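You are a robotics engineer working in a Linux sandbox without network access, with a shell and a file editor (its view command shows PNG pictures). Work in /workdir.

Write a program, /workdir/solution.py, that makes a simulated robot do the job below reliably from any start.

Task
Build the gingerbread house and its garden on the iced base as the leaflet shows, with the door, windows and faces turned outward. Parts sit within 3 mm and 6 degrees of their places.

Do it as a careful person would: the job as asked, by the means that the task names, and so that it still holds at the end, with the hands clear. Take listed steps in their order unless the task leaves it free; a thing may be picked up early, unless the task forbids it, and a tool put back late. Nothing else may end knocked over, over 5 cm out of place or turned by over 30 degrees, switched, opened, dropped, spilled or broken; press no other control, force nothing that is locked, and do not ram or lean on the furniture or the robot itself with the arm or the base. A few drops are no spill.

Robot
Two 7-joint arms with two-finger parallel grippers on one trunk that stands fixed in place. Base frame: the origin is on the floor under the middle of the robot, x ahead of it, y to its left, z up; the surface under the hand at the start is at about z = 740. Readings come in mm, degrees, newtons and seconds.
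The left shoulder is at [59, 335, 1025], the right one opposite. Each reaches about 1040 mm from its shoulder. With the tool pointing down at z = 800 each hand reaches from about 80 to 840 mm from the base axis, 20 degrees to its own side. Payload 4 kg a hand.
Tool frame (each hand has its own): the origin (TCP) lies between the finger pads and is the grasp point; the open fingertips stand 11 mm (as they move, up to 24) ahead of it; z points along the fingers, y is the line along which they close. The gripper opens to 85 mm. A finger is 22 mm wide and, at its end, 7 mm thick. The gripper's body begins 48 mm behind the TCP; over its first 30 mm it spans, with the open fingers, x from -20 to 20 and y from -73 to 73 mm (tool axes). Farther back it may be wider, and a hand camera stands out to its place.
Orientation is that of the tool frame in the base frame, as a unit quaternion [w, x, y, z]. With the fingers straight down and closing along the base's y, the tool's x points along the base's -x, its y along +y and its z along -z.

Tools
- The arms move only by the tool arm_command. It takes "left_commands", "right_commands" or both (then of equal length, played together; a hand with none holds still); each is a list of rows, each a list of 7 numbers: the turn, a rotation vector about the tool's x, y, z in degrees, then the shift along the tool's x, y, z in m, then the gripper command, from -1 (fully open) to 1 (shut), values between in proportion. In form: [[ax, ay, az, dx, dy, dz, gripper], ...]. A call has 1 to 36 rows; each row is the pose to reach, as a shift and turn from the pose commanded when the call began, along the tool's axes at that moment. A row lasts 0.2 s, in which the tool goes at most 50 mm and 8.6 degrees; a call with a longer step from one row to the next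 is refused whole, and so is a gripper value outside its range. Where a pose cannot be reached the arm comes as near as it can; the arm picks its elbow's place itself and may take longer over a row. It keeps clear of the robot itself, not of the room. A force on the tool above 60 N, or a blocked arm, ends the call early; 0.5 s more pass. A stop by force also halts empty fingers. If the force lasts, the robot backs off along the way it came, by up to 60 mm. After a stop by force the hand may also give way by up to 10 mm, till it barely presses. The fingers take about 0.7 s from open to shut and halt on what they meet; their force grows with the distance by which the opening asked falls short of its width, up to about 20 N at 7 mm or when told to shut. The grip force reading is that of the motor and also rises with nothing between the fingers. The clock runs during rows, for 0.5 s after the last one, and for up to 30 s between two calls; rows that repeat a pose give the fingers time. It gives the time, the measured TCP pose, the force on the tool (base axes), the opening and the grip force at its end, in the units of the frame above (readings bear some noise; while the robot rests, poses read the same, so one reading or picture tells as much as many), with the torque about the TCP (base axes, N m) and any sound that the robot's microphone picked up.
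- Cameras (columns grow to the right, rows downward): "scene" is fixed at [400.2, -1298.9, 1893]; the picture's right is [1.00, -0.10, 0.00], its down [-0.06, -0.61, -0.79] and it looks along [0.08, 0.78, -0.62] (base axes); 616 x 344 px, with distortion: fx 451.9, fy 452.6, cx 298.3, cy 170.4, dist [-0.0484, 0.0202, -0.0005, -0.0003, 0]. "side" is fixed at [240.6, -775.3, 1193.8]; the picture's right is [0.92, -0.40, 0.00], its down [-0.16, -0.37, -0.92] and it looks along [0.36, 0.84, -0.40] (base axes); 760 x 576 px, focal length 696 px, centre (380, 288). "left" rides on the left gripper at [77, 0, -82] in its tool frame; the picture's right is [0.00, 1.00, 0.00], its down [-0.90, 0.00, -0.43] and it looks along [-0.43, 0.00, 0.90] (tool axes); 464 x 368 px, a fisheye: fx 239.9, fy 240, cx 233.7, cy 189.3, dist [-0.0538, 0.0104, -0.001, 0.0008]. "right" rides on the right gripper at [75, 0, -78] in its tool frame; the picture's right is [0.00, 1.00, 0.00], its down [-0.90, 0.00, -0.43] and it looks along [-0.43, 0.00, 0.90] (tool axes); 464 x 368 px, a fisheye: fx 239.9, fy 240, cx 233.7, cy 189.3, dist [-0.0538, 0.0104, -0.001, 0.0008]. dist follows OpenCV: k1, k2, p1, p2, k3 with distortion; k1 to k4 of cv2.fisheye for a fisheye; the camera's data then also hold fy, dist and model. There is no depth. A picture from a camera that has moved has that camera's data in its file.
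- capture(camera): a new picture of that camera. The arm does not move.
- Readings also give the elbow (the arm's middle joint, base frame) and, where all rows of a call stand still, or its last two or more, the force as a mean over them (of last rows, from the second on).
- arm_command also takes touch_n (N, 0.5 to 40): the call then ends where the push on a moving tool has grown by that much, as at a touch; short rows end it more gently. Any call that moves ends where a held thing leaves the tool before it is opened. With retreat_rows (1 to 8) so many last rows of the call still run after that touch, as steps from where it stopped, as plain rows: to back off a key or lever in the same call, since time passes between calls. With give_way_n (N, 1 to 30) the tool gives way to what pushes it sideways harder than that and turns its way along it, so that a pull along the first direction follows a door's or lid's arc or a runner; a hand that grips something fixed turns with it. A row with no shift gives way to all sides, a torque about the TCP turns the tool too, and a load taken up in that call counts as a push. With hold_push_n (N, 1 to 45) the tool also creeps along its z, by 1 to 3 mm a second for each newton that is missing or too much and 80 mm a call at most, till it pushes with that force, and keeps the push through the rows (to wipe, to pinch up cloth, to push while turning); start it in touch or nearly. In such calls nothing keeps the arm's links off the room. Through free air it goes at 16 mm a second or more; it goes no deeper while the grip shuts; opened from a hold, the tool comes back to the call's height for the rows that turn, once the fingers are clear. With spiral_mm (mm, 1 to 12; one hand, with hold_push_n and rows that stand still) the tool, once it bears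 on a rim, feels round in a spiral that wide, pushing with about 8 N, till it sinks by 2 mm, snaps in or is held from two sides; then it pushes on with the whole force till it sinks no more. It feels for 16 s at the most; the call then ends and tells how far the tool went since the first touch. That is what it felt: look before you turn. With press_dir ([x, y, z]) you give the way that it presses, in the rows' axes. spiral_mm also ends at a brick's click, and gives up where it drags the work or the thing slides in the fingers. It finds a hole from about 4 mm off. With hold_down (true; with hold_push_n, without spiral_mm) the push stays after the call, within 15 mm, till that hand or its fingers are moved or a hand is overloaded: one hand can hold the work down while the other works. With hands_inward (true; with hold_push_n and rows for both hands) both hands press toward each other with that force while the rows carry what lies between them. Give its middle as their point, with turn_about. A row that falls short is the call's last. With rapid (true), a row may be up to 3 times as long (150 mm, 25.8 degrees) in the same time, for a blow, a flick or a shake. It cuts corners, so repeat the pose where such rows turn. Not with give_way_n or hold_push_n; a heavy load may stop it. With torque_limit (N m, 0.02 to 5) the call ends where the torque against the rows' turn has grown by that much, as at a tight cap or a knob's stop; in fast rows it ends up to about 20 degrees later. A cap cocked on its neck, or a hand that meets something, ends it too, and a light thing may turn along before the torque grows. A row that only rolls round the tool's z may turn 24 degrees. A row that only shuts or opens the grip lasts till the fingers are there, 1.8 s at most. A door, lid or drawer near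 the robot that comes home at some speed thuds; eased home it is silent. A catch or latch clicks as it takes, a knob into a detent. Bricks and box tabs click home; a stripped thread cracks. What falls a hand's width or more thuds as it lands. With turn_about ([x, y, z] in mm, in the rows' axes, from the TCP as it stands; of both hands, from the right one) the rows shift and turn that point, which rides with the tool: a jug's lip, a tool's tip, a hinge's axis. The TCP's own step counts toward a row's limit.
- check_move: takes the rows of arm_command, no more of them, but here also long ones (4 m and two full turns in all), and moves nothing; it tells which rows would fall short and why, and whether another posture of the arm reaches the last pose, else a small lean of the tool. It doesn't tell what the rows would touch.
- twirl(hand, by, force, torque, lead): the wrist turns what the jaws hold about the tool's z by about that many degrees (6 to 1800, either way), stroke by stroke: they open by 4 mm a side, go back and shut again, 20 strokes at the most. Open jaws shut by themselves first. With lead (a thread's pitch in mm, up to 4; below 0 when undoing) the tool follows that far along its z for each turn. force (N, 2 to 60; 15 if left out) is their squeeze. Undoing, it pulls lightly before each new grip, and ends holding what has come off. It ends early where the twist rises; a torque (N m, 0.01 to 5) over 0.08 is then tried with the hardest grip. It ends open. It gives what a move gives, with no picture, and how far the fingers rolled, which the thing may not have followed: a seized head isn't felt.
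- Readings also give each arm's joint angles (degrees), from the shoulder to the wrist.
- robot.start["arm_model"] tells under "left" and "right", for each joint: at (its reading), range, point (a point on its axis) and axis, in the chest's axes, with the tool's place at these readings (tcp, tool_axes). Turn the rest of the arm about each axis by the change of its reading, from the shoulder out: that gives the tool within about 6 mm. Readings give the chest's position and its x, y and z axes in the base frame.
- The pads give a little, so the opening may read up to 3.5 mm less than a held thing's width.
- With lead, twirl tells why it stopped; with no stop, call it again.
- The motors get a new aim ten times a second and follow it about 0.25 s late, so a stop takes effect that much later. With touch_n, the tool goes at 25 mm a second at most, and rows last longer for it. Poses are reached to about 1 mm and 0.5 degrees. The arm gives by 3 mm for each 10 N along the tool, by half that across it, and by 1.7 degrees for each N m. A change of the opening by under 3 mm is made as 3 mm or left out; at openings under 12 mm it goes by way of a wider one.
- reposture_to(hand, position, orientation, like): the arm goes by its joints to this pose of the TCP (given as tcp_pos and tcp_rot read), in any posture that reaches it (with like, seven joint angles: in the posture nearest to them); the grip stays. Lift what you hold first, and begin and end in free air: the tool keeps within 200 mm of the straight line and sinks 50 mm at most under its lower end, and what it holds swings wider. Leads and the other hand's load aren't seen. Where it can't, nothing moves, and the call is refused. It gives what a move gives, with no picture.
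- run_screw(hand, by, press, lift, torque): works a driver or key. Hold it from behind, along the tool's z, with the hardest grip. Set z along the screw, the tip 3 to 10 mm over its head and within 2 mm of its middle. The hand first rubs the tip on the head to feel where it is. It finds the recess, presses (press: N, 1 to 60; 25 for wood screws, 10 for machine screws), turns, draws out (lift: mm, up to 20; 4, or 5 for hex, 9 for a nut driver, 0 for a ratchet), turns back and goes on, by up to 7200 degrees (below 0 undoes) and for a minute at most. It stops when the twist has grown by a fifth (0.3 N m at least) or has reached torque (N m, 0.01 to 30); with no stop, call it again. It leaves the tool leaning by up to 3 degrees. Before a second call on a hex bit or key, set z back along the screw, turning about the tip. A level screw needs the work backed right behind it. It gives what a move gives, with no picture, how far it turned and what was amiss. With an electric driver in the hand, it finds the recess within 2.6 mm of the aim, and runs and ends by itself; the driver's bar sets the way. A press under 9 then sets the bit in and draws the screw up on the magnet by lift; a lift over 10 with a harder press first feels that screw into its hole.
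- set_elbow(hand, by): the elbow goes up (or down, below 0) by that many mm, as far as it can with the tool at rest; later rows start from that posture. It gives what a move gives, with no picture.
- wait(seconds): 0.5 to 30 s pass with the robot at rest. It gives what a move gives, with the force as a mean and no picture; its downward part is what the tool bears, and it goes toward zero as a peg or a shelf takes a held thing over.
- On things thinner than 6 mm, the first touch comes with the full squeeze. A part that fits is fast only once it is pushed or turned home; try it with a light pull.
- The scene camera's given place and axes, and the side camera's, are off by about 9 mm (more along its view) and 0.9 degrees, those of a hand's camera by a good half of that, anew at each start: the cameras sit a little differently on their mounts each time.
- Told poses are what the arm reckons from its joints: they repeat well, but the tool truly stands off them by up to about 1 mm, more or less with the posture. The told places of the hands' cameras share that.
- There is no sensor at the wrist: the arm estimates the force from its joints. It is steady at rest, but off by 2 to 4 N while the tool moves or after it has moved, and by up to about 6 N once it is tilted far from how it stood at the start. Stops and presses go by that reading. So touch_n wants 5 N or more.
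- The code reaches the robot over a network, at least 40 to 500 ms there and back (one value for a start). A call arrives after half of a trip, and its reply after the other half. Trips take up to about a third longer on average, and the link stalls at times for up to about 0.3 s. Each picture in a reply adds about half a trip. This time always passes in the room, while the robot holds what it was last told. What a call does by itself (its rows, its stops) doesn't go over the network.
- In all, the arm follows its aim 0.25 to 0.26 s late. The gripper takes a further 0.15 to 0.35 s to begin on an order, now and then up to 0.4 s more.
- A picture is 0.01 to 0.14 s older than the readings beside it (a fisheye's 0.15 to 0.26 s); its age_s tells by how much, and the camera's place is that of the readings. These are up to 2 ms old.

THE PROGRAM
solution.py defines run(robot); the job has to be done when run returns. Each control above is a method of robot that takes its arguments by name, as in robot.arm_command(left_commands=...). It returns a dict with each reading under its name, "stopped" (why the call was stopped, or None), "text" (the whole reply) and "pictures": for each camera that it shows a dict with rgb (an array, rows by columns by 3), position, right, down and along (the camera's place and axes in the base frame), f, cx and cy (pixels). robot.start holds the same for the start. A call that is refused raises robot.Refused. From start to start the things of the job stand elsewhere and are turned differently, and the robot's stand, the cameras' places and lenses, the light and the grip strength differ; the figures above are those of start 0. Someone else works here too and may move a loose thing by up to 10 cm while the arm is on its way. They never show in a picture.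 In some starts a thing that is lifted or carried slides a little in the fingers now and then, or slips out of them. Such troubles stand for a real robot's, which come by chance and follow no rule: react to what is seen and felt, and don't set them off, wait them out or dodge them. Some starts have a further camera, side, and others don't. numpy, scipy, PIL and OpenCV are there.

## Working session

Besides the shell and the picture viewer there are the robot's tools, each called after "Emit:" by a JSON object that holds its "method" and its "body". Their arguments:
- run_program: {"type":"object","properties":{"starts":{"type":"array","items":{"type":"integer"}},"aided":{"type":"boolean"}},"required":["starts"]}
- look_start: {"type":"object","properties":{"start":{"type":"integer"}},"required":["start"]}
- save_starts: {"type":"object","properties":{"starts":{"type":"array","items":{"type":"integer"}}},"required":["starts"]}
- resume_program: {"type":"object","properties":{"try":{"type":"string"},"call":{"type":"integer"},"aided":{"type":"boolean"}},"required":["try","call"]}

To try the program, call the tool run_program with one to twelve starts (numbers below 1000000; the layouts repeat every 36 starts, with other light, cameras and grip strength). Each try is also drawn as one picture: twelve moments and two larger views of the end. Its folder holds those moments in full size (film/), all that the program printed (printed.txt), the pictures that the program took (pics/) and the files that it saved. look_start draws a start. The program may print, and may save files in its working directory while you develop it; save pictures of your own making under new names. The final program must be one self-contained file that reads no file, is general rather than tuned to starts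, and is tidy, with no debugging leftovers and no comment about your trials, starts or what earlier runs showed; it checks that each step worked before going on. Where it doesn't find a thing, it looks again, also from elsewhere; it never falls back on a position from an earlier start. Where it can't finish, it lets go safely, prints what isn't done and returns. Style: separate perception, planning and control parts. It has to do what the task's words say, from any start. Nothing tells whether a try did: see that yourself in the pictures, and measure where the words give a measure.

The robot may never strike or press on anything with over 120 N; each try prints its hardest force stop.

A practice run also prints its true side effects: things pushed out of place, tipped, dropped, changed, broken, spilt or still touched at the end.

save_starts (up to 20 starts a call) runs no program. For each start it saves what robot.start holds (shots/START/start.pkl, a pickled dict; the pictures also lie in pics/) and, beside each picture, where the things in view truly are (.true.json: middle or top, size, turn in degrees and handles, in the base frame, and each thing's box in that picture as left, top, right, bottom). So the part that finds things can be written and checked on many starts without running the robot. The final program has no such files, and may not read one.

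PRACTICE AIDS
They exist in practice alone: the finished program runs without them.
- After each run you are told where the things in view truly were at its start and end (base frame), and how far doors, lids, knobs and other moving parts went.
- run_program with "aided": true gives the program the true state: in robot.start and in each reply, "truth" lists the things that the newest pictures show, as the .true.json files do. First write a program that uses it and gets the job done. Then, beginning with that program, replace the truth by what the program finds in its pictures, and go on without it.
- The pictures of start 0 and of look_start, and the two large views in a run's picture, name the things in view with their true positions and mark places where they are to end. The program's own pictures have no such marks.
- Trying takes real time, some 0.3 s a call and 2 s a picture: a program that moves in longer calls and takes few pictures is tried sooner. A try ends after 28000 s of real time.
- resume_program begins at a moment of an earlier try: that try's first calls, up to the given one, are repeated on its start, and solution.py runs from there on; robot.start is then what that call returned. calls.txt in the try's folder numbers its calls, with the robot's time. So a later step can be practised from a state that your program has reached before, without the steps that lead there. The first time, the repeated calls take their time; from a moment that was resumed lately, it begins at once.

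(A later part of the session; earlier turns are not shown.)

```bash
cd /workdir && for f in dev/build.py dev/hook.py dev/m_all.py dev/res.sh dev/m_res.py dev/ed.py dev/lg.sh dev/vw.py dev/rv.py dev/t13.py dev/t11.py dev/plan.py dev/t15.py; do echo "=== $f"; cat $f; done
```

```text
=== dev/build.py
import glob,sys
src=''.join(open(f).read() for f in sorted(glob.glob('/workdir/src/[0-9]*.py')))
open('/workdir/sol.py','w').write(src)
if len(sys.argv)>1:
    open('/workdir/solution.py','w').write(src+''.join('\n\n'+open(f).read() for f in sys.argv[1:] if f!='final'))
=== dev/hook.py
import pickle, sys, traceback, time, os
np.set_printoptions(precision=2, suppress=True, linewidth=200)
_log = open('log.txt', 'a')
def log(*a): print(*a, file=_log, flush=True)
class _Robot:
    def __init__(s, r, n=0): s.r = r; s.start = r.start; s.Refused = r.Refused; s.n = n; s.truth = {}; s.npic = 0; s.t = r.start.get('time_s', 0)
    def __getattr__(s, name):
        f = getattr(s.r, name)
        def call(**kw):
            s.n += 1
            rep = f(**kw)
            s.t = rep.get('time_s', s.t)
            if name == 'capture': s.pic = rep['pictures'][kw['camera']]; s.truth = rep.get('truth', [])
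            txt = rep.get('text', '')
            snd = [l for l in txt.split('\n') if 'sound' in l.lower() or 'crash' in l or 'thud' in l]
            if rep.get('stopped') or snd: log('   !! call', s.n, name, rep.get('stopped'), snd)
            if rep.get('stopped'): log('      text:', txt[:700].replace('\n', ' | '))
            return rep
        return call
G = {}
def _state(b):
    return dict(things={t.name: (t.local.copy(), getattr(t.parent, 'name', None) or getattr(t.parent, 'side', None)) for t in b.scene},
                arms={s: (a.calibration.values.copy(), a.calibration.table_colour, a.aim, a.asked, a.load and a.load.name) for s, a in b.arms.items()},
                filled=dict(b.filled), readings={k: v for k, v in b.arms['left'].readings.items() if k not in ('pictures', 'truth')}, n=G['r'].n)
def _restore(b, st):
    for n, (l, p) in st['things'].items():
        b.scene[n].local = l; b.scene[n].parent = b.arms.get(p) or b.scene.things.get(p)
    for s, (v, c, aim, asked, load) in st['arms'].items():
        a = b.arms[s]; a.calibration.values = v; a.calibration.table_colour = c; a.aim = aim; a.asked = asked; a.load = b.scene.things.get(load)
    b.filled = dict(st['filled'])
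def _wrap(cls, name, before=None, after=None):
    f = getattr(cls, name) if isinstance(cls, type) else cls[name]
    def g(*a, **k):
        if before: before(*a, **k)
        r = f(*a, **k)
        if after: after(r, *a, **k)
        return r
    if isinstance(cls, type): setattr(cls, name, g)
    else: cls[name] = g
def _after_look(v, arm):
    r = G['r']; r.npic += 1; v.tag = 'v%03d' % r.n
    pickle.dump((r.pic, arm.side, _state(G['b']), r.truth), open(v.tag + '.pkl', 'wb'))
    log('  look', v.tag, arm.side, 't', r.t)
    arm = arm if arm.load else arm.other
    if arm.load is not None and r.truth:
        p = arm.load.pose; c = apply(p, arm.load.model.middle)
        t = min(r.truth, key=lambda t: norm(np.array(t['centre']) - c))
        log('      true held', t['name'], 'off', inverse(arm.pose)[:3, :3] @ (np.array(t['centre']) - c), 'yaw', t['yaw'], round(heading(p), 1), 'tilt', t['tilt'], round(slant(p), 1))
_wrap(Arm, 'look', after=_after_look)
def _after_fit(f, scene, views, thing, sigma, radii, about=None, start=None, members=None):
    if sys._getframe(2).f_code.co_name in ('measure', 'sight', 'confirm') or (members and sigma is STEADY):
        log('    fit', thing.name, len(views), f.step, '%d/%d' % (f.hits, f.count))
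_wrap(Scene, 'fit', after=_after_fit)
def _after_follow(r, arm, poses, stride=42.0, **o):
    e = to_step(inverse(poses[-1]) @ arm.pose)
    log('  move', G['r'].n, arm.side, poses[-1][:3, 3], 'err', e, 'F', arm.read('ft_force'), 'w', arm.opening, arm.read('finger_force'), 'j', np.round(arm.read('joint angles')).astype(int), 'tw %.0f' % arm.twist, 't', G['r'].t, r or '')
_wrap(Arm, 'follow', after=_after_follow)
_wrap(Arm, 'grip', after=lambda r, arm, w: log('  grip', G['r'].n, arm.side, w, arm.opening, arm.read('finger_force')))
_wrap(globals(), 'calibrate', after=lambda r, views, scene, level: log('  cal', level, np.array(r), scene['base'].pose[:3, 3], round(heading(scene['base'].pose), 2), round(slant(scene['base'].pose), 2), *['\n     %s' % a.calibration.values for a in G['b'].arms.values()]))
_wrap(globals(), 'locate', after=lambda r, scene, views, t: log('  locate', t.name, r, t.pose[:3, 3], round(heading(t.pose), 1)))
_wrap(globals(), 'find_stick', after=lambda r, scene, views: log('  stick', None if r is None else (r[:3, 3], round(heading(r), 1), round(slant(r), 1))))
def _after_measure(r, scene, views, part, sigma, about=None):
    tr = G['r'].truth; b = G['b']
    if tr:
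        c = apply(part.pose, part.model.middle); t = min(tr, key=lambda t: norm(np.array(t['centre']) - c))
        log('    measured', r, part.name, 'true-est', part.pose[:3, :3].T @ (np.array(t['centre']) - c), t['name'], 'yaw', t['yaw'], round(heading(part.pose), 1), 'tilt', t['tilt'], round(slant(part.pose), 1))
_wrap(globals(), 'measure', after=_after_measure)
_wrap(globals(), 'viewpoint', after=lambda r, scene, side, tw, part, tools, o: log('  viewpoint', None if r is None else (r[:3, 3], r[:3, 2], 'face %.2f' % abs(unit(apply(r, CAMERA) - part.pose[:3, 3]) @ tools[0][:3, 1]))))
def _before_pick(b, p):
    pickle.dump(_state(b), open('s%03d.pkl' % G['r'].n, 'wb'))
    log('PICK', p.part.name, p.side, 'call', G['r'].n, 'cost %.1f' % p.cost, 'lean', p.lean, 'hold', to_step(p.hold.tool @ FINGERS_DOWN), 'cpu %.0f' % time.process_time())
_wrap(Builder, 'pick', before=_before_pick)
def _after_put(r, b, plan, parent):
    part = plan.pick.part; goal = (parent.pose if parent else np.eye(4)) @ plan.goal
    log('  DONE', plan.place.name, 'est err', to_step(inverse(goal) @ part.pose))
    if G['r'].truth:
        c = apply(goal, part.model.middle); t = min(G['r'].truth, key=lambda t: norm(np.array(t['centre']) - c))
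        log('      true', t['name'], 'off', goal[:3, :3].T @ (np.array(t['centre']) - c), 'yaw', t['yaw'], round(heading(goal), 1), 'tilt', t['tilt'])
_wrap(Builder, 'put', before=lambda b, plan, parent: log('PUT', plan.place.name, 'call', G['r'].n), after=_after_put)
def begin(robot, state=None):
    st = pickle.load(open(state, 'rb')) if state else None
    G['r'] = r = _Robot(robot, st['n'] if st else 0)
    if st: r.start = {**st['readings'], **robot.start}
    G['b'] = b = Builder(r)
    if st: _restore(b, st)
    return b
def run(robot):
    t0 = time.time()
    try: main(robot)
    except Exception: log(traceback.format_exc()); print(traceback.format_exc()[-600:])
    log('END sim', G['r'].t, 'pics', G['r'].npic, 'cpu %.0f' % time.process_time())
    pickle.dump(_state(G['b']), open('end.pkl', 'wb'))
=== dev/m_all.py
def main(robot):
    begin(robot).build()
=== dev/res.sh
#!/bin/bash
# res.sh RUN CALL [python body]: builds a solution that resumes from a pickled state
d=$(ls -d /workdir/runs/$1* | head -1); f=$(printf "$d/s%03d.pkl" $2); ls $f || exit 1
cat > /workdir/dev/m_res.py <<E
def main(robot):
    b = begin(robot, '$f')
    ${3:-b.survey = lambda: None; b.build()}
E
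cd /workdir && python dev/build.py dev/hook.py dev/m_res.py && python -c "import solution"
=== dev/m_res.py
def main(robot):
    b = begin(robot, '/workdir/runs/018_start50/s139.pkl')
    arm = min(b.arms.values(), key=lambda a: a.told[2, 3])
    for a in b.arms.values(): a.aim = a.told
    arm.asked = 17.8
    arm.shift([(0, 0, -14)], 4)
    arm.grip(35)
    print(heading(arm.pose))
    turn = (-42 - heading(arm.pose) + 90) % 180 - 90
    arm.follow([turned(arm.pose, (0, 0, turn), arm.pose[:3, 3])], 5)
    arm.shift([(0, 0, -2.2)], 2)
    arm.grip(17.8)
    print(arm.side, arm.pose[:3, 3], heading(arm.pose), arm.opening, arm.read('finger_force'))
    high = shifted(arm.pose, (0, 0, 200))
    arm.follow([high], 20)
    other = shifted(high, (-30, 150 * arm.sign, 0)) @ frame(rz=30)
    for k in range(60):
        s = arm.follow([other] if k % 2 == 0 else [high], 42)
        if s: break
    print(k, arm.opening, arm.read('finger_force'), s, G['r'].t, 'crash' in arm.readings['text'], arm.pose[:3, 3])
=== dev/ed.py
def sub(f,a,b):
    f='/workdir/src/'+{1:'1_geometry',2:'2_kit',3:'3_perception',4:'4_planning',5:'5_control',6:'6_job'}[f]+'.py'
    s=open(f).read(); assert s.count(a)==1,(f,a,s.count(a)); open(f,'w').write(s.replace(a,b))
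=== dev/lg.sh
#!/bin/bash
# condensed log: lg.sh run [from-pattern]
sed -n "/${2:-PICK}/,\$p" runs/$1*/log.txt | sed -e 's/ j \[.*\] tw/ tw/' -e 's/  */ /g' -e 's/\[ /[/g' | cut -c1-${W:-150}
=== dev/vw.py
"""vw.py run tag[:thing,...] ... : draw the model features on logged views (as believed; name+ = refitted)"""
from dev.rv import *
import sys
run=glob.glob('runs/%s*'%sys.argv[1])[0]; ims=[]
for a in sys.argv[2:]:
    tag,_,names=a.partition(':')
    b,v,tr=load('%s/v%03d.pkl'%(run,int(tag)))
    im=up(v.rgb.astype(np.uint8),2)
    for n in [x for x in names.split(',') if x]:
        refit=n.endswith('+'); n=n.rstrip('+')
        if n=='held':
            arm=[a for a in b.arms.values() if a.load][0]; t=arm.load; f=b.scene.fit([v],t,IN_HAND,(10,6,3,2),about=arm.pose@frame(z=12))
        else:
            t=b.scene[n.replace('_',' ')]; f=b.scene.fit([v],t,FLAT if t.parent is None else IN_SLOT,(10,5,3,2))
        if refit: t.correct(f.change)
        print(tag,t.name,f.step,f.hits,f.count)
        draw(v,b.scene,b.scene.family(t),im=im)
    cv2.putText(im,tag,(5,25),0,0.8,(255,255,0),2); ims.append(im)
if os.path.exists('v/a.png'): os.remove('v/a.png')
sv('a',grid(ims,2))
=== dev/rv.py
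"""replay helpers: load views pickled by the hook"""
from dev.tp import *
import glob, os
class _R:
    def __init__(s,start): s.start=start
def builder(st):
    b=Builder(_R(st['readings']))
    for n,(l,p) in st['things'].items():
        if n in b.scene.things:
            b.scene[n].local=l; b.scene[n].parent=b.arms.get(p) or b.scene.things.get(p)
    for s,(v,c,aim,asked,load) in st['arms'].items():
        a=b.arms[s]; a.calibration.values=v; a.calibration.table_colour=c; a.aim=aim; a.asked=asked; a.load=b.scene.things.get(load)
    b.filled=dict(st['filled'])
    return b
def load(path,state=None):
    pic,side,st,tr=pickle.load(open(path,'rb'))
    if state is not None:
        st=dict(st); 
        st['arms']={s:(state['arms'][s][0],state['arms'][s][1])+st['arms'][s][2:] for s in st['arms']}
    b=builder(st); a=b.arms[side]
    v=View(pic,a.calibration,a.read('joint angles'),solids_of([a.hand])[:9]+solids_of([a.other.hand])); v.tag=os.path.basename(path)[:4]; v.side=side
    return b,v,tr
def endviews(run):
    st=pickle.load(open(run+'/end.pkl','rb')); b=builder(st); vs=[]
    for p in sorted(glob.glob(run+'/v*.pkl')):
        pic,side,s,tr=pickle.load(open(p,'rb')); a=b.arms[side]; a.readings.update(s['readings'])
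        v=View(pic,a.calibration,a.read('joint angles'),solids_of([a.hand])[:9]+solids_of([a.other.hand])); v.tag=os.path.basename(p)[:4]; v.side=side; vs.append(v)
    return b,vs
=== dev/t13.py
from dev.rv import *
import sys
def slide(scene, view, part, tool, line, shifts):
    fan = [(CAMERA[0] - 140 * math.sin(a), y, CAMERA[2] + 140 * math.cos(a)) for y in (-7, -1, 1, 7) for a in np.arange(-0.3, 1.3, 0.002)]
    points = apply(tool, fan)
    labels, rays = view.labels_at(points[None])[0], points - view.eye
    behind, colours = view.first_hits([thing for thing in scene if thing is not part], rays)
    own = BROWN | GREEN
    evidence = ((labels & own > 0) & (colours & own == 0)) * 1.0 - (labels & PALE > 0)
    scores = np.array([evidence[first_hits(solids_of([part]), view.eye - shift * line, rays)[0] < behind].sum() for shift in shifts])
    return scores
for run in sys.argv[1:]:
  d=glob.glob('runs/%s*'%run)[0]; last=None
  for f in sorted(glob.glob(d+'/v*.pkl')):
    b,v,tr=load(f); arm=b.arms[v.side]
    if arm.load is None or arm.load.model in (ROOF,STICK): continue
    t=arm.load; c=apply(t.pose,t.model.middle); T=min(tr,key=lambda t:norm(np.array(t['centre'])-c))
    B=named(tr,'base'); bo=np.array(B[0]['centre'])-apply(b.base.pose,BASE.middle) if B else bo
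    off=t.pose[:3,:3].T@(np.array(T['centre'])-c-bo*(1,1,0)); sg=np.sign(t.pose[:3,0]@arm.pose[:3,0])
    if norm(off)>20: continue
    register(b.scene,v)
    if last!=t.name:
        sh=np.arange(-8,8.1,.25); s=slide(b.scene,v,t,arm.pose,t.pose[:3,0]*sg,sh); k=np.flatnonzero(s>=s.max()-1)
        print(run[-2:],v.tag,t.name[:12].ljust(12),'X true %5.1f z %4.1f'%(off[0]*sg,off[2]),'best %5.1f..%5.1f'%(sh[k[0]],sh[k[-1]]),(s[::8]-s.max()).astype(int))
    else:
        sh=np.arange(-12,42,1.); s=slide(b.scene,v,t,arm.pose,t.pose[:3,2],sh); k=np.flatnonzero(s>=s.max()-1)
        print(run[-2:],v.tag,t.name[:12].ljust(12),'  Z true %5.1f x %4.1f'%(off[2],off[0]*sg),'best %5.1f..%5.1f'%(sh[k[0]],sh[k[-1]]),(s[::6]-s.max()).astype(int))
    last=t.name
=== dev/t11.py
from dev.plan import *
import sys
ims=[]
for s in map(int,sys.argv[1:]):
    sc=fullscene(s); base=sc['base']; sc.things['peppermint stick']=st=sc.things.pop('stick'); st.name='peppermint stick'
    base.local=on_table(BASE,base.pose); t0=time.time(); out=[]
    sh=base_shift(sc,leaflet_steps()); t1=time.time()-t0
    pk=parking_place(sc,sh); box=apply(shifted(base.pose,sh),[(x,y,0) for x,y in rectangle(0,0,300,220)])
    ims.append(planview(sc,str(s),[(box,(0,255,0)),(stick_axis(pk.poses[0],count=2),(255,255,0))]))
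    m=min(margin(BASE,shifted(base.pose,sh*k),stick_axis(st.pose)) for k in (0,.5,1))
    if m<60:
        c,p=pair_up(plans_for(sc,st,[pk],np.eye(4)),np.eye(4))[0]; out.append('park%.1f'%c)
        if p: st.put(p.goal,None)
    elif st.pose[0,3]<0: st.put(pk.poses[0],None)
    base.local=shifted(base.pose,sh)
    for places in leaflet_steps():
        places=list(places)
        while places:
            parts=[t for t in sc if t.model is places[0].model and t.parent is not base]
            P=step_plans(sc,parts,places,base.pose)
            c,p=pair_up(P,base.pose)[0]
            if p is None:
                part=parts[0]; place=places[0]; goal=place.poses[0]
                out.append('[%s %s]'%(place.name,'PLACE' if P[part,place] else 'PICK'))
            else:
                part,place,goal=p.pick.part,p.place,p.goal; out.append('%s%.1f'%(p.pick.side[0],c))
            part.put(base.pose@goal,base); places.remove(place)
    print('%2d'%s,sh[:2].round(),'m%.0f'%m,' '.join(out),'%.0f %.0fs'%(t1,time.time()-t0),flush=True)
sv('a%s'%sys.argv[1],cv2.resize(grid(ims,6),None,fx=.55,fy=.55,interpolation=cv2.INTER_AREA))
=== dev/plan.py
from dev.rv import *
def fullscene(s):
    """true scene with leaflet, tilted base from the start pictures"""
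    p=f'/workdir/shots/{s}/scene.pkl'
    sc=truescene(s); T=truth(s)
    if not os.path.exists(p):
        st=pickle.load(open(f'shots/{s}/start.pkl','rb')); C=cals(st)
        vs=[mkview(st['pictures'][h],st,h,C) for h in ('left','right')]
        L=sc.add(Thing('leaflet',LEAFLET,NOWHERE)); locate(sc,vs,L); B=sc['base'].pose
        if named(T,'base')[0]['tilt']:
            n=sum((sc.fit([v],sc['base'],(15,15,8,4,4,3),(14,8,5,3,2)).change@B)[:3,2] for v in vs); n=unit(n)
            t=named(T,'base')[0]; B=turned(shifted(B,(0,0,t['centre'][2]-748)),unit(np.cross(UP,n))*t['tilt'],B[:3,3])
        pickle.dump((L.pose,B),open(p,'wb'))
    Lp,B=pickle.load(open(p,'rb')); sc.add(Thing('leaflet',LEAFLET,Lp)); sc['base'].local=B
    st=named(T,'stick'); sc['stick'].local=frame(*st[0]['centre'],rz=st[0]['yaw']+90) if st else NOWHERE
    return sc
def planview(sc,title,extra=()):
    im=np.full((400,560,3),110,np.uint8); P=lambda p:(int(280-p[1]/2),int(400-(p[0]-150)/2))
    for t in sc:
        col={BASE:(255,255,255),RACK:(230,200,100),ROOF:(150,80,20),STICK:(255,0,0),LEAFLET:(180,180,255)}.get(t.model,(90,40,0))
        for p in apply(t.pose,t.model.cloud): cv2.circle(im,P(p),2,col,-1)
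    B=sc['base'].pose
    for f in apply(B,SLOTS.features.vectors[:,0]): cv2.circle(im,P(f),1,(0,0,0),-1)
    if slant(B)>.5: cv2.arrowedLine(im,P(B[:3,3]),P(B[:3,3]+unit(B[:3,2]*(1,1,0))*120),(0,0,255),2)
    for pts,c in extra: cv2.polylines(im,[np.array([P(p) for p in pts])],True,c,2)
    cv2.line(im,P((250,560)),P((250,-560)),(0,0,0),1); cv2.putText(im,title,(3,20),0,0.7,(255,255,0),2)
    return im
if __name__=='__main__':
    import sys
    ims=[]
    for s in map(int,sys.argv[1:]):
        sc=fullscene(s); ims.append(planview(sc,'%d t%.0f'%(s,slant(sc['base'].pose))))
    sv('a',grid(ims,3))
=== dev/t15.py
from dev.rv import *
import sys,json,re,collections
# where the parts stand in the racks, from the saved truths
acc=collections.defaultdict(list)
for f in sorted(glob.glob('shots/*/pics/*.true.json')):
    T=json.load(open(f)); T=T if isinstance(T,list) else T.get('things',T)
    for r in [t for t in T if 'rack' in t['name']]:
        name='wall rack' if 'wall' in r['name'] else 'garden rack'
        best=None
        for turn in (0,90,180,270):
            P=frame(*r['centre'][:2],758,rz=r['yaw']+turn); es=[]
            for n,m,l in RACK_CONTENTS[name]:
                c=apply(P@l,m.middle); t=min(T,key=lambda t:norm(np.array(t['centre'])-c)); es.append((n,P[:3,:3].T@(np.array(t['centre'])-c)))
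            e=np.median([norm(x) for _,x in es])
            if best is None or e<best[0]: best=(e,es)
        for n,x in best[1]:
            if norm(x)<6: acc[n].append(x)
for n,x in acc.items(): print(n.ljust(16),len(x),np.mean(x,0),np.std(x,0))
for run in sys.argv[1:]:
  d=glob.glob('runs/%s*'%run)[0]; L=open(d+'/log.txt').read()
  for name,tag in re.findall(r'PICK (.*?) (?:left|right) call.*?look (v\d+)',L,re.S):
    b,v,tr=load(d+'/'+tag+'.pkl'); p=b.scene[name]
    if p.parent is None: continue
    b.sight(v,p); arm=b.arms[v.side]; rack=p.parent
    es=[]
    for q in b.scene.family(rack):
        c=apply(q.pose,q.model.middle); t=min(tr,key=lambda t:norm(np.array(t['centre'])-c))
        if norm(np.array(t['centre'])-c)<6: es.append(np.array(t['centre'])-c)
    c=apply(p.pose,p.model.middle); t=min(tr,key=lambda t:norm(np.array(t['centre'])-c))
    print(run[-2:],tag,name[:12].ljust(12),v.side[0],'true-est family',np.mean(es,0),'part',np.array(t['centre'])-c,'tool x',arm.pose[:2,0])
```

```bash
cd /workdir && ls runs | tail -25; ls runs/018*/ | head -50; ls v; cat dev/tp.py; cat runs/018_start50/printed.txt | head -30
```

```text
015_start14
016_start14
017_start50
017_start55
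017_start57
017_start58
018_start50
018_start55
018_start57
018_start58
019_start50
020_start50
021_start50
022_start50
023_start50
024_start50
025_start50
026_start50
027_start50
028_start14
029_start50
030_start58
031_start57
032_start50
033_start58
runs/018_start50/:
calls.txt
end.pkl
film
film.png
log.txt
pics
printed.txt
s026.pkl
s059.pkl
s100.pkl
s120.pkl
s139.pkl
solution.py
v003.pkl
v004.pkl
v007.pkl
v009.pkl
v011.pkl
v013.pkl
v015.pkl
v018.pkl
v020.pkl
v022.pkl
v024.pkl
v026.pkl
v028.pkl
v036.pkl
v037.pkl
v040.pkl
v041.pkl
v043.pkl
v044.pkl
v047.pkl
v048.pkl
v050.pkl
v051.pkl
v054.pkl
v055.pkl
v058.pkl
v059.pkl
v062.pkl
v070.pkl
v071.pkl
v074.pkl
v075.pkl
v077.pkl
v078.pkl
v081.pkl
v082.pkl
a.png
a0.png
a18.png
b.png
leafA.png
leafB.png
leafC.png
leafD.png
side0.png
side1.png
side2.png
import sol, pickle, time, json
from sol import *
from dev.show import grid, sv, up
from dev.truth import truth, named
np.set_printoptions(precision=2,suppress=True,linewidth=170)
def toolpose(rep,h):
    q=rep[h+'_tcp_rot']; return make_pose(Rotation.from_quat([*q[1:],q[0]]).as_matrix(),rep[h+'_tcp_pos'])
def cals(st): return {h:Calibration(st['arm_model'][h],frame(*st['chest position'])) for h in ('left','right')}
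def mkview(pic,rep,h,C): return View(pic,C[h],rep[h+'_joint angles'],solids_of([Thing('h',hand_model(round(rep[h+'_gripper_width'])),toolpose(rep,h))])[:9])
PAL={BROWN:(150,80,20),TAN:(230,200,100),GREY:(120,120,120),WHITE:(255,255,255),RED:(255,0,0),GREEN:(0,200,0),DARK:(0,0,60)}
def labim(v):
    o=np.zeros(v.rgb.shape,np.uint8)
    for k,c in PAL.items(): o[v.labels==k]=c
    return o
def draw(v,scene,things,S=2,radius=2,im=None):
    im=up(v.rgb.astype(np.uint8),S) if im is None else im
    f=sum((t.model.features.moved(t.pose) for t in things),Features())
    f=v.visible(f,list(dict.fromkeys(list(scene)+list(things))))
    if len(f):
        ok,off,_=v.match(f,radius); uv=(v.project(f.vectors[:,0])+.5)*S-.5
        for p,o,d in zip(uv,ok,off):
            cv2.circle(im,tuple(int(x) for x in np.round(p*16)),14,(0,255,0) if o and abs(d)<1.2 else (255,255,0) if o else (0,80,255),-1,cv2.LINE_AA,4)
    return im
def addrack(scene,name,pose=np.eye(4)):
    r=scene.add(Thing(name,RACK,pose))
    for n,m,l in RACK_CONTENTS[name]: scene.add(Thing(n,m,l,r))
    return r
def rackpose(T,name):
    t=named(T,'window' if name=='wall rack' else 'forked')[0]
    return frame(*t['centre'][:2],758,rz=t['yaw'])@inverse(RACK_CONTENTS[name][0][2])
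def truescene(s,level=True):
    T=truth(s); sc=Scene(); b=named(T,'base')[0]
    base=sc.add(Thing('base',BASE,frame(*b['centre'][:2],756,rz=b['yaw'])))
    for n in RACK_CONTENTS: addrack(sc,n,rackpose(T,n))
    for k,r in enumerate(named(T,'roof')): sc.add(Thing('roof%d'%k,ROOF,frame(*r['centre'][:2],740,rz=r['yaw'])))
    st=named(T,'stick')
    if st and st[0]['centre'][2]<747 and b['tilt']==0: p=frame(*st[0]['centre'],rz=st[0]['yaw']+90)
    else: p=frame(270,0,745,rz=90)
    sc.add(Thing('stick',STICK,p))
    return sc
~~~~^^^^^^^^
  File "solution.py", line 1599, in fill
    self.put(plan, self.base)
    ~~~~~~~~^^^^^^^^^^^^^^^^^
  File "solution.py", line 1648, in g
    r = f(*a, **k)
  File "solution.py", line 1559, in put
    arm.travel(tool(seat(), place.depth + HOVER), self.scene)
    ~~~~~~~~~~^^^^^^^^^^^^^^^^^^^^^^^^^^^^^^^^^^^^^^^^^^^^^^^
  File "solution.py", line 1373, in travel
    raise Setback("the %s arm was stopped: %s" % (self.side, stopped))
<run_path>.Setback: the right arm was stopped: stopped in row 8 (right hand): the held thing left the tool; the commanded pose is now the measured one
```

View /workdir/start0/pics/000_side.png

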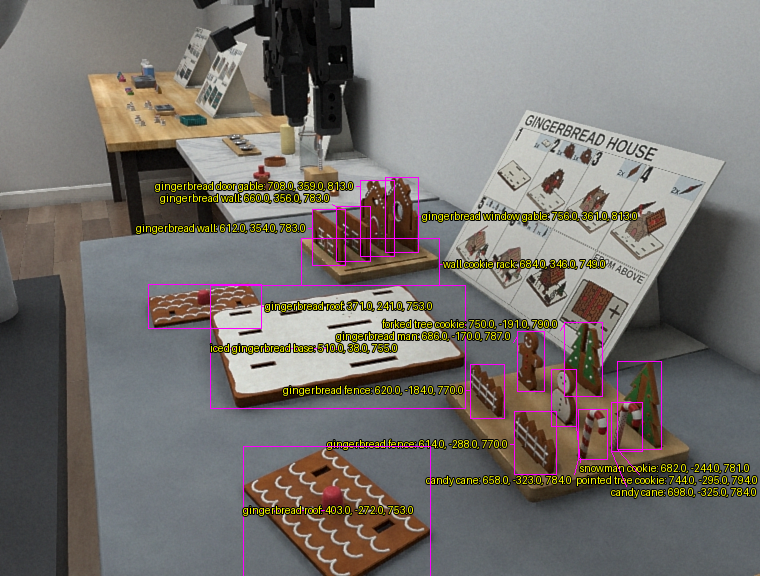

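```bash
cd /workdir && for s in 55 57 58; do echo == $s; grep -E "PICK|DONE|true .* off|END|Trouble|Setback|!!" runs/018_start$s/log.txt | grep -v "true held" | cut -c1-170; done
```

```text
== 55
PICK door gable left call 26 cost 0.0 lean 0 hold [  0.    -0.   115.38   0.    -0.   180.  ] cpu 23
  DONE door gable est err [ 0.37  0.6  -0.59  0.42 -0.14 -0.04]
      true gingerbread door gable off [-0.75 -0.43  0.2 ] yaw 17.0 16.3 tilt 0
PICK window gable left call 45 cost 0.1 lean 0 hold [ -0.     0.   115.38   0.    -0.     0.  ] cpu 26
  DONE window gable est err [-0.34 -0.45 -0.6  -0.2   0.12  0.24]
      true gingerbread window gable off [0.65 0.43 0.21] yaw -163.0 -163.7 tilt 0
PICK front wall left call 64 cost 0.0 lean 0 hold [  0.    -0.    74.38   0.    -0.   180.  ] cpu 30
    raise Trouble("the %s is not in the hand" % part.name)
<run_path>.Trouble: the front wall is not in the hand
END sim 146.9 pics 29 cpu 32
== 57
PICK door gable left call 26 cost 0.6 lean 0 hold [  0.    -0.   115.38   0.    -0.   180.  ] cpu 22
  DONE door gable est err [ 0.11  0.65 -0.81  0.38  0.01  0.05]
      true gingerbread door gable off [-1.53  1.36  0.21] yaw 6.0 5.5 tilt 0
PICK window gable left call 44 cost 2.0 lean 6 hold [ -0.     0.   115.38   0.    -0.     0.  ] cpu 25
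  DONE window gable est err [ 0.1   0.48 -0.6  -0.02 -0.13  0.25]
      true gingerbread window gable off [ 1.93 -0.86  0.21] yaw -174.0 -174.5 tilt 0
PICK front wall left call 64 cost 0.0 lean 0 hold [  0.    -0.    74.38   0.    -0.   180.  ] cpu 29
  DONE left wall est err [-0.31  0.19 -0.46 -0.18  0.14 -0.  ]
      true gingerbread wall off [-0.37 -1.04  0.01] yaw -84.0 -84.5 tilt 0
PICK rear wall left call 83 cost 0.0 lean 0 hold [-0.    0.   74.38  0.   -0.    0.  ] cpu 32
    raise Trouble("the %s arm falls short" % self.side)
<run_path>.Trouble: the right arm falls short
END sim 218.3 pics 34 cpu 34
== 58
PICK door gable left call 29 cost 0.2 lean 0 hold [ -0.     0.   115.38   0.    -0.     0.  ] cpu 24
   !! call 42 arm_command stopped in row 5 (left hand): the force on the tool changed by as much as was asked; the commanded pose now lies on the row's line, as far along
  DONE door gable est err [-0.13  0.69 -0.14  0.25  0.02  0.84]
      true gingerbread door gable off [ 0.21 -0.76  0.21] yaw -178.0 -178.8 tilt 0
PICK window gable left call 55 cost 1.3 lean 3 hold [  0.    -0.   115.38   0.    -0.   180.  ] cpu 28
    raise Trouble("the base has moved")
<run_path>.Trouble: the base has moved
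END sim 123.3 pics 27 cpu 30
```

View /workdir/runs/018_start58/film.png

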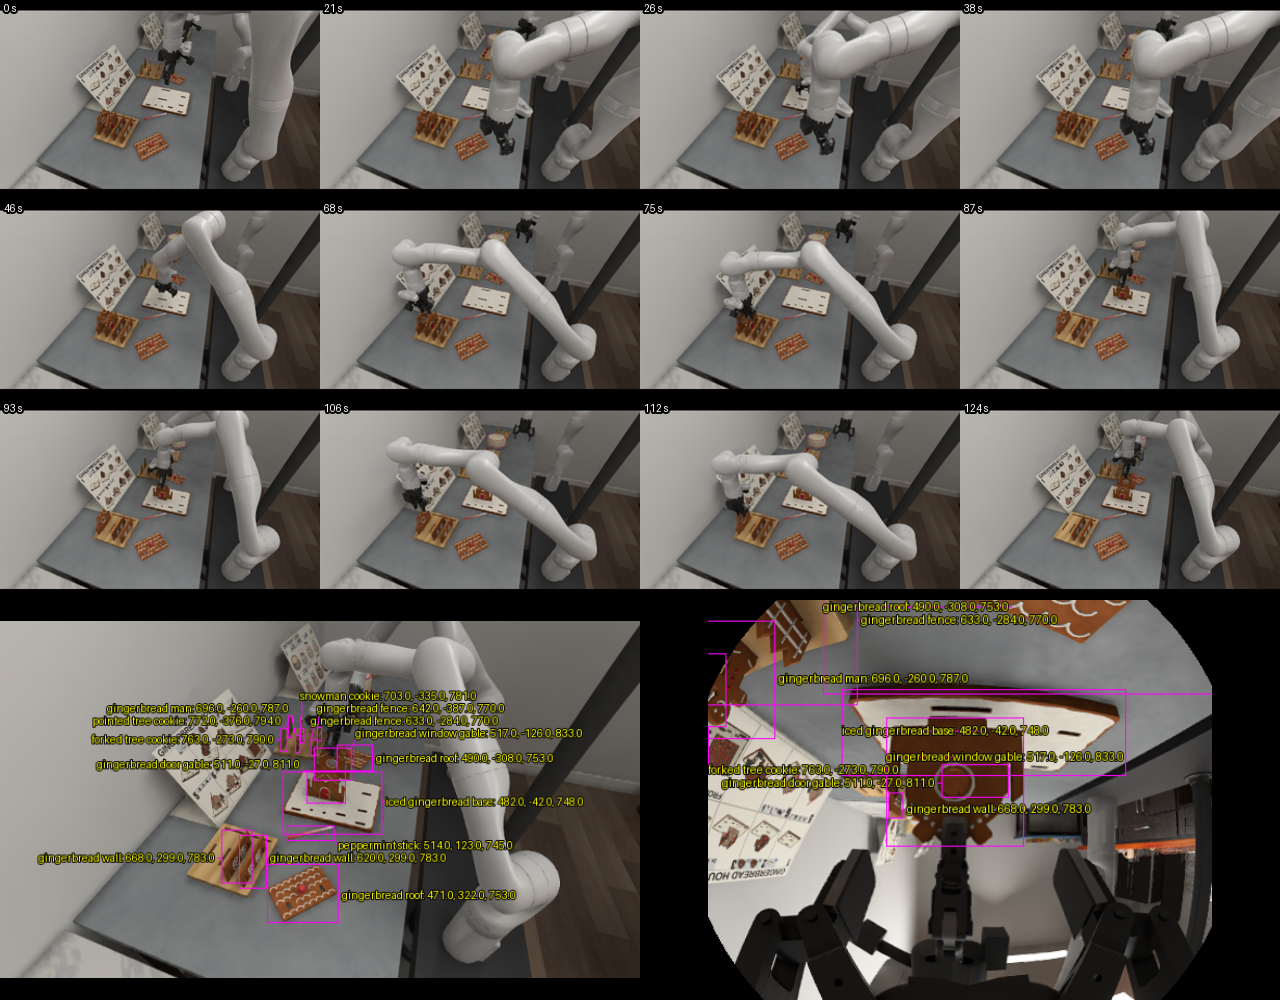

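```bash
cd /workdir && for s in 50 55 57 58; do echo == $s; grep -E "PICK|PUT|DONE|END|Trouble|Setback" runs/017_start$s/log.txt | cut -c1-100 | tr '\n' ';' | sed -e 's/  */ /g' | cut -c1-1500; echo; done; time python -m dev.t13 017_start57 017_start58
```

```text
== 50
PICK door gable left call 26 cost 0.8 lean 0 hold [ -0. 0. 115.38 0. -0. 0. ] cpu 20;PUT door gable call 33; DONE door gable est err [ 0.04 -0.22 0.5 0.02 -0.09 0.07];PICK window gable left call 42 cost 2.4 lean 6 hold [ 0. -0. 115.38 0. -0. 180. ] cpu ;PUT window gable call 49; DONE window gable est err [-0.44 0.12 0.45 0.2 0.06 -0.22];PICK rear wall left call 57 cost 0.0 lean 0 hold [-0. 0. 74.38 0. -0. 0. ] cpu 23;PUT right wall call 64; DONE right wall est err [ 0.21 0.77 0.18 -0.09 0.13 0.08];PICK front wall left call 72 cost 0.0 lean 0 hold [ 0. -0. 74.38 0. -0. 180. ] cpu 24;PUT left wall call 78; DONE left wall est err [ 2.79 -0.7 34.63 -0.23 -0.44 0.31];PICK first roof left call 86 cost 1.0 lean 0 hold [ -1.48 -2.56 34.16 7.33 -12.69 59.69] cpu 25;PUT right roof call 92; DONE right roof est err [-0.1 0.19 0.01 0.13 0.57 0.2 ];PICK second roof right call 100 cost 1.2 lean 0 hold [ 0. 2.95 34.16 -10.99 -10.99 -89.51] cpu;PUT left roof call 108; DONE left roof est err [ 2.51 2.1 23.27 -1.61 -0.17 -0.28];PICK gingerbread man right call 116 cost 0.5 lean 0 hold [ 2.57 -0. 69.11 18.82 0. 179.01];PUT gingerbread man call 122; raise Trouble("the base has moved");<run_path>.Trouble: the base has moved;END sim 254.8 pics 38 cpu 28;

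== 55
PICK door gable left call 26 cost 0.0 lean 0 hold [ 0. -0. 115.38 0. -0. 180. ] cpu 20;PICK door gable left call 31 cost 0.0 lean 0 hold [ 0. -0. 115.38 0. -0. 180. ] cpu 21;PICK door gable left call 35 cost 0.0 lean 0 hold [ 0. -0. 115.38 0. -0. 180. ] cpu 22;PICK door gable left call 39 cost 0.0 lean 0 hold [ 0. -0. 115.38 0. -0. 180. ] cpu 23;PICK door gable left call 43 cost 0.0 lean 0 hold [ 0. -0. 115.38 0. -0. 180. ] cpu 24;PICK door gable left call 47 cost 0.0 lean 0 hold [ 0. -0. 115.38 0. -0. 180. ] cpu 25; raise Setback("the %s was not in its place" % part.name);<run_path>.Setback: the door gable was not in its place;END sim 89.2 pics 24 cpu 26;

== 57
PICK door gable left call 26 cost 0.5 lean 0 hold [ 0. -0. 115.38 0. -0. 180. ] cpu 19;PUT door gable call 33; DONE door gable est err [ 0.33 0.21 0.14 0.3 -0.23 -0.22];PICK window gable left call 41 cost 2.0 lean 6 hold [ -0. 0. 115.38 0. -0. 0. ] cpu ;PUT window gable call 48; DONE window gable est err [ 0.03 0.55 0.54 0.09 -0.11 -0.02];PICK front wall left call 56 cost 0.0 lean 0 hold [ 0. -0. 74.38 0. -0. 180. ] cpu 21;PUT left wall call 62; DONE left wall est err [ 0.26 0.24 -0.5 -0.01 0.25 -0.24];PICK rear wall left call 70 cost 0.0 lean 0 hold [-0. 0. 74.38 0. -0. 0. ] cpu 22;PUT right wall call 77; DONE right wall est err [-0.37 -0. 0.34 0.38 0.09 -0.48];PICK second roof right call 86 cost 1.1 lean 0 hold [ -2.95 0. 34.16 -21.94 0. 178.66] cpu ;PUT left roof call 94; DONE left roof est err [ 0.15 -0.02 0.29 0.13 -0.18 -0.25];PICK first roof left call 102 cost 1.3 lean 0 hold [ -5.55 0. 34.57 -42.02 0. 175.03] cpu 2;PUT right roof call 109; DONE right roof est err [ 0.33 -0.17 0.45 -0.55 0.11 -0.26];PICK gingerbread man right call 117 cost 0.6 lean 0 hold [ 2.57 -0. 69.11 18.82 0. 179.01];PUT gingerbread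 man call 124; DONE gingerbread man est err [ 1.47 -1.04 0.31 -0.59 -0.11 -0.1 ];PICK snowman right call 132 cost 0.3 lean 0 hold [ 0. -0. 59.38 0. -0. 180. ] cpu 27;PUT snowman call 138; DONE snowman est err [ 0.77 1.2 0.47 1.32 -0.05 0.14];PICK forked tree right call 146 cost 2.3 lean 6 hold [ 0. -0. 70.38 0. -0. 180. ] cpu;PUT forked tree call 153; DONE forked tree e

== 58
PICK door gable left call 29 cost 0.2 lean 0 hold [ -0. 0. 115.38 0. -0. 0. ] cpu 20;PUT door gable call 36; DONE door gable est err [-0.22 -0.74 0.54 -0.23 0.09 -0.33];PICK window gable left call 44 cost 1.3 lean 3 hold [ 0. -0. 115.38 0. -0. 180. ] cpu ;PUT window gable call 51; DONE window gable est err [-0.31 0.67 0.93 0.22 0.18 -0.12];PICK front wall left call 59 cost 0.0 lean 0 hold [ 0. -0. 74.38 0. -0. 180. ] cpu 22;PUT right wall call 65; DONE right wall est err [-0.63 -0.22 -0.04 -0.33 0.17 -0.02];PICK rear wall left call 73 cost 0.0 lean 0 hold [-0. 0. 74.38 0. -0. 0. ] cpu 23;PUT left wall call 80; DONE left wall est err [ 0.1 -0.03 33.86 -0.13 -0.02 -0.11];PICK first roof left call 89 cost 0.8 lean 0 hold [ 0. 0. 32.21 -0. -0. -120. ] ;PUT right roof call 95; DONE right roof est err [ 0.24 -0.53 -0.02 -0.21 -0.19 0.08];PICK second roof right call 103 cost 2.0 lean 0 hold [ -0. -7.85 33.62 31.3 -31.3 85.99] cpu;PUT left roof call 110; DONE left roof est err [ 0.63 0.26 23.66 6.04 -1.12 0.65];PICK gingerbread man right call 118 cost 0.4 lean 0 hold [ 2.57 0. 69.11 0. 12. 0. ] cpu 2;PUT gingerbread man call 125; DONE gingerbread man est err [-0.58 0.27 1.15 0.07 0.45 0.16];PICK snowman right call 133 cost 0.0 lean 0 hold [-0. 0. 59.38 0. -0. 0. ] cpu 29;PUT snowman call 139; DONE snowman est err [-0.51 1.33 0.61 1.24 0.08 -0.19];PICK forked tree right call 147 cost 0.8 lean 0 hold [-0. 0.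 70.38 0. -0. 0. ] cpu 30;PUT forked tree call 153; DONE forked tree est err [-

57 v035 door gable   X true  -0.1 z  0.9 best   0.2..  1.0 [-70 -52 -32 -11  -2 -10 -28 -48 -70]
57 v038 door gable     Z true   0.0 x -0.8 best  -1.0.. -1.0 [ -52  -23   -4  -39  -74  -75  -77  -78 -131]
57 v050 window gable X true   1.3 z  0.6 best   1.0..  2.0 [-76 -64 -50 -30 -12   0 -22 -40 -60]
57 v053 window gable   Z true   0.9 x -0.6 best   0.0..  0.0 [ -60  -30    0  -32  -61  -62 -157 -144 -127]
57 v064 front wall   X true   0.6 z  0.4 best  -1.8.. -1.0 [-28 -28 -14  -2  -6 -20 -32 -46 -58]
57 v067 front wall     Z true   0.5 x  0.6 best  41.0.. 41.0 [-127  -65  -35  -17   -4   -3   -5   -7   -9]
57 v080 rear wall    X true   0.6 z  0.2 best  -1.2..  0.0 [-21 -21 -15  -4  -1 -12 -26 -38 -52]
57 v083 rear wall      Z true   0.6 x  0.5 best  41.0.. 41.0 [-149  -72  -60  -25   -4   -4   -5   -6  -10]
57 v140 snowman      X true  -2.5 z -0.1 best  -1.0..  1.0 [-56 -39 -23  -6   0  -2  -2 -18 -42]
57 v143 snowman        Z true   0.2 x -2.1 best   1.0..  1.0 [ -78  -36   -4  -28  -70 -107 -147 -189 -209]
57 v155 forked tree  X true  -2.1 z  1.1 best  -1.5.. -1.2 [-44 -27 -14  -2  -8 -20 -32 -44 -58]
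57 v158 forked tree    Z true   1.2 x -1.5 best   2.0..  5.0 [-44 -10  -5  -9 -21 -35 -49 -28 -40]
58 v038 door gable   X true   1.6 z -0.1 best  -1.2.. -1.0 [ -51  -31  -16   -4  -14  -52  -94 -128 -152]
58 v041 door gable     Z true  -0.1 x  2.0 best  -1.0..  0.0 [ -64  -29   -1  -42  -87 -137 -235 -231 -208]
58 v053 window gable X true   4.7 z  0.4 best   1.2..  1.8 [ -82  -64  -44  -26   -7   -5  -52  -95 -130]
58 v056 window gable   Z true   1.4 x  2.7 best  -1.0..  0.0 [ -47  -24    0  -37  -77 -118 -127 -217 -193]
58 v067 front wall   X true  -0.3 z -0.0 best  -3.0.. -2.2 [ -28  -16   -2   -3  -22  -44  -67  -83 -122]
58 v070 front wall     Z true   0.1 x -0.2 best  -8.0..  2.0 [ -16    0    0  -36 -130 -201 -206 -196 -161]
58 v083 rear wall    X true  -3.2 z -0.4 best  -5.8.. -4.8 [ -16   -2   -4  -26  -49  -74  -90 -110 -149]
58 v086 rear wall      Z true   4.3 x -3.0 best  -7.0..  1.0 [ -16    0    0  -79 -169 -181 -179 -177 -203]
58 v127 gingerbread  X true   1.5 z  0.3 best   1.2..  1.5 [-104  -78  -56  -34  -10   -6  -32  -60  -88]
58 v130 gingerbread    Z true  -0.1 x  0.8 best   0.0..  0.0 [ -58  -28    0  -28  -64 -110 -153 -205 -305]
58 v141 snowman      X true   1.2 z  0.4 best   0.8..  1.8 [-80 -58 -36 -14  -2  -2  -2 -28 -52]
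58 v144 snowman        Z true  -1.2 x  1.9 best  -1.0.. -1.0 [ -72  -26   -8  -44  -88 -148 -214 -286 -372]
58 v155 forked tree  X true   1.9 z  0.0 best  -0.5..  0.5 [-86 -62 -40 -18  -2 -12 -36 -60 -83]
58 v158 forked tree    Z true  -0.3 x  2.7 best  -1.0.. -1.0 [ -37  -28   -6  -58 -114 -174 -192 -241 -255]
real	0m22.240s
user	0m15.036s
sys	0m0.687s
```

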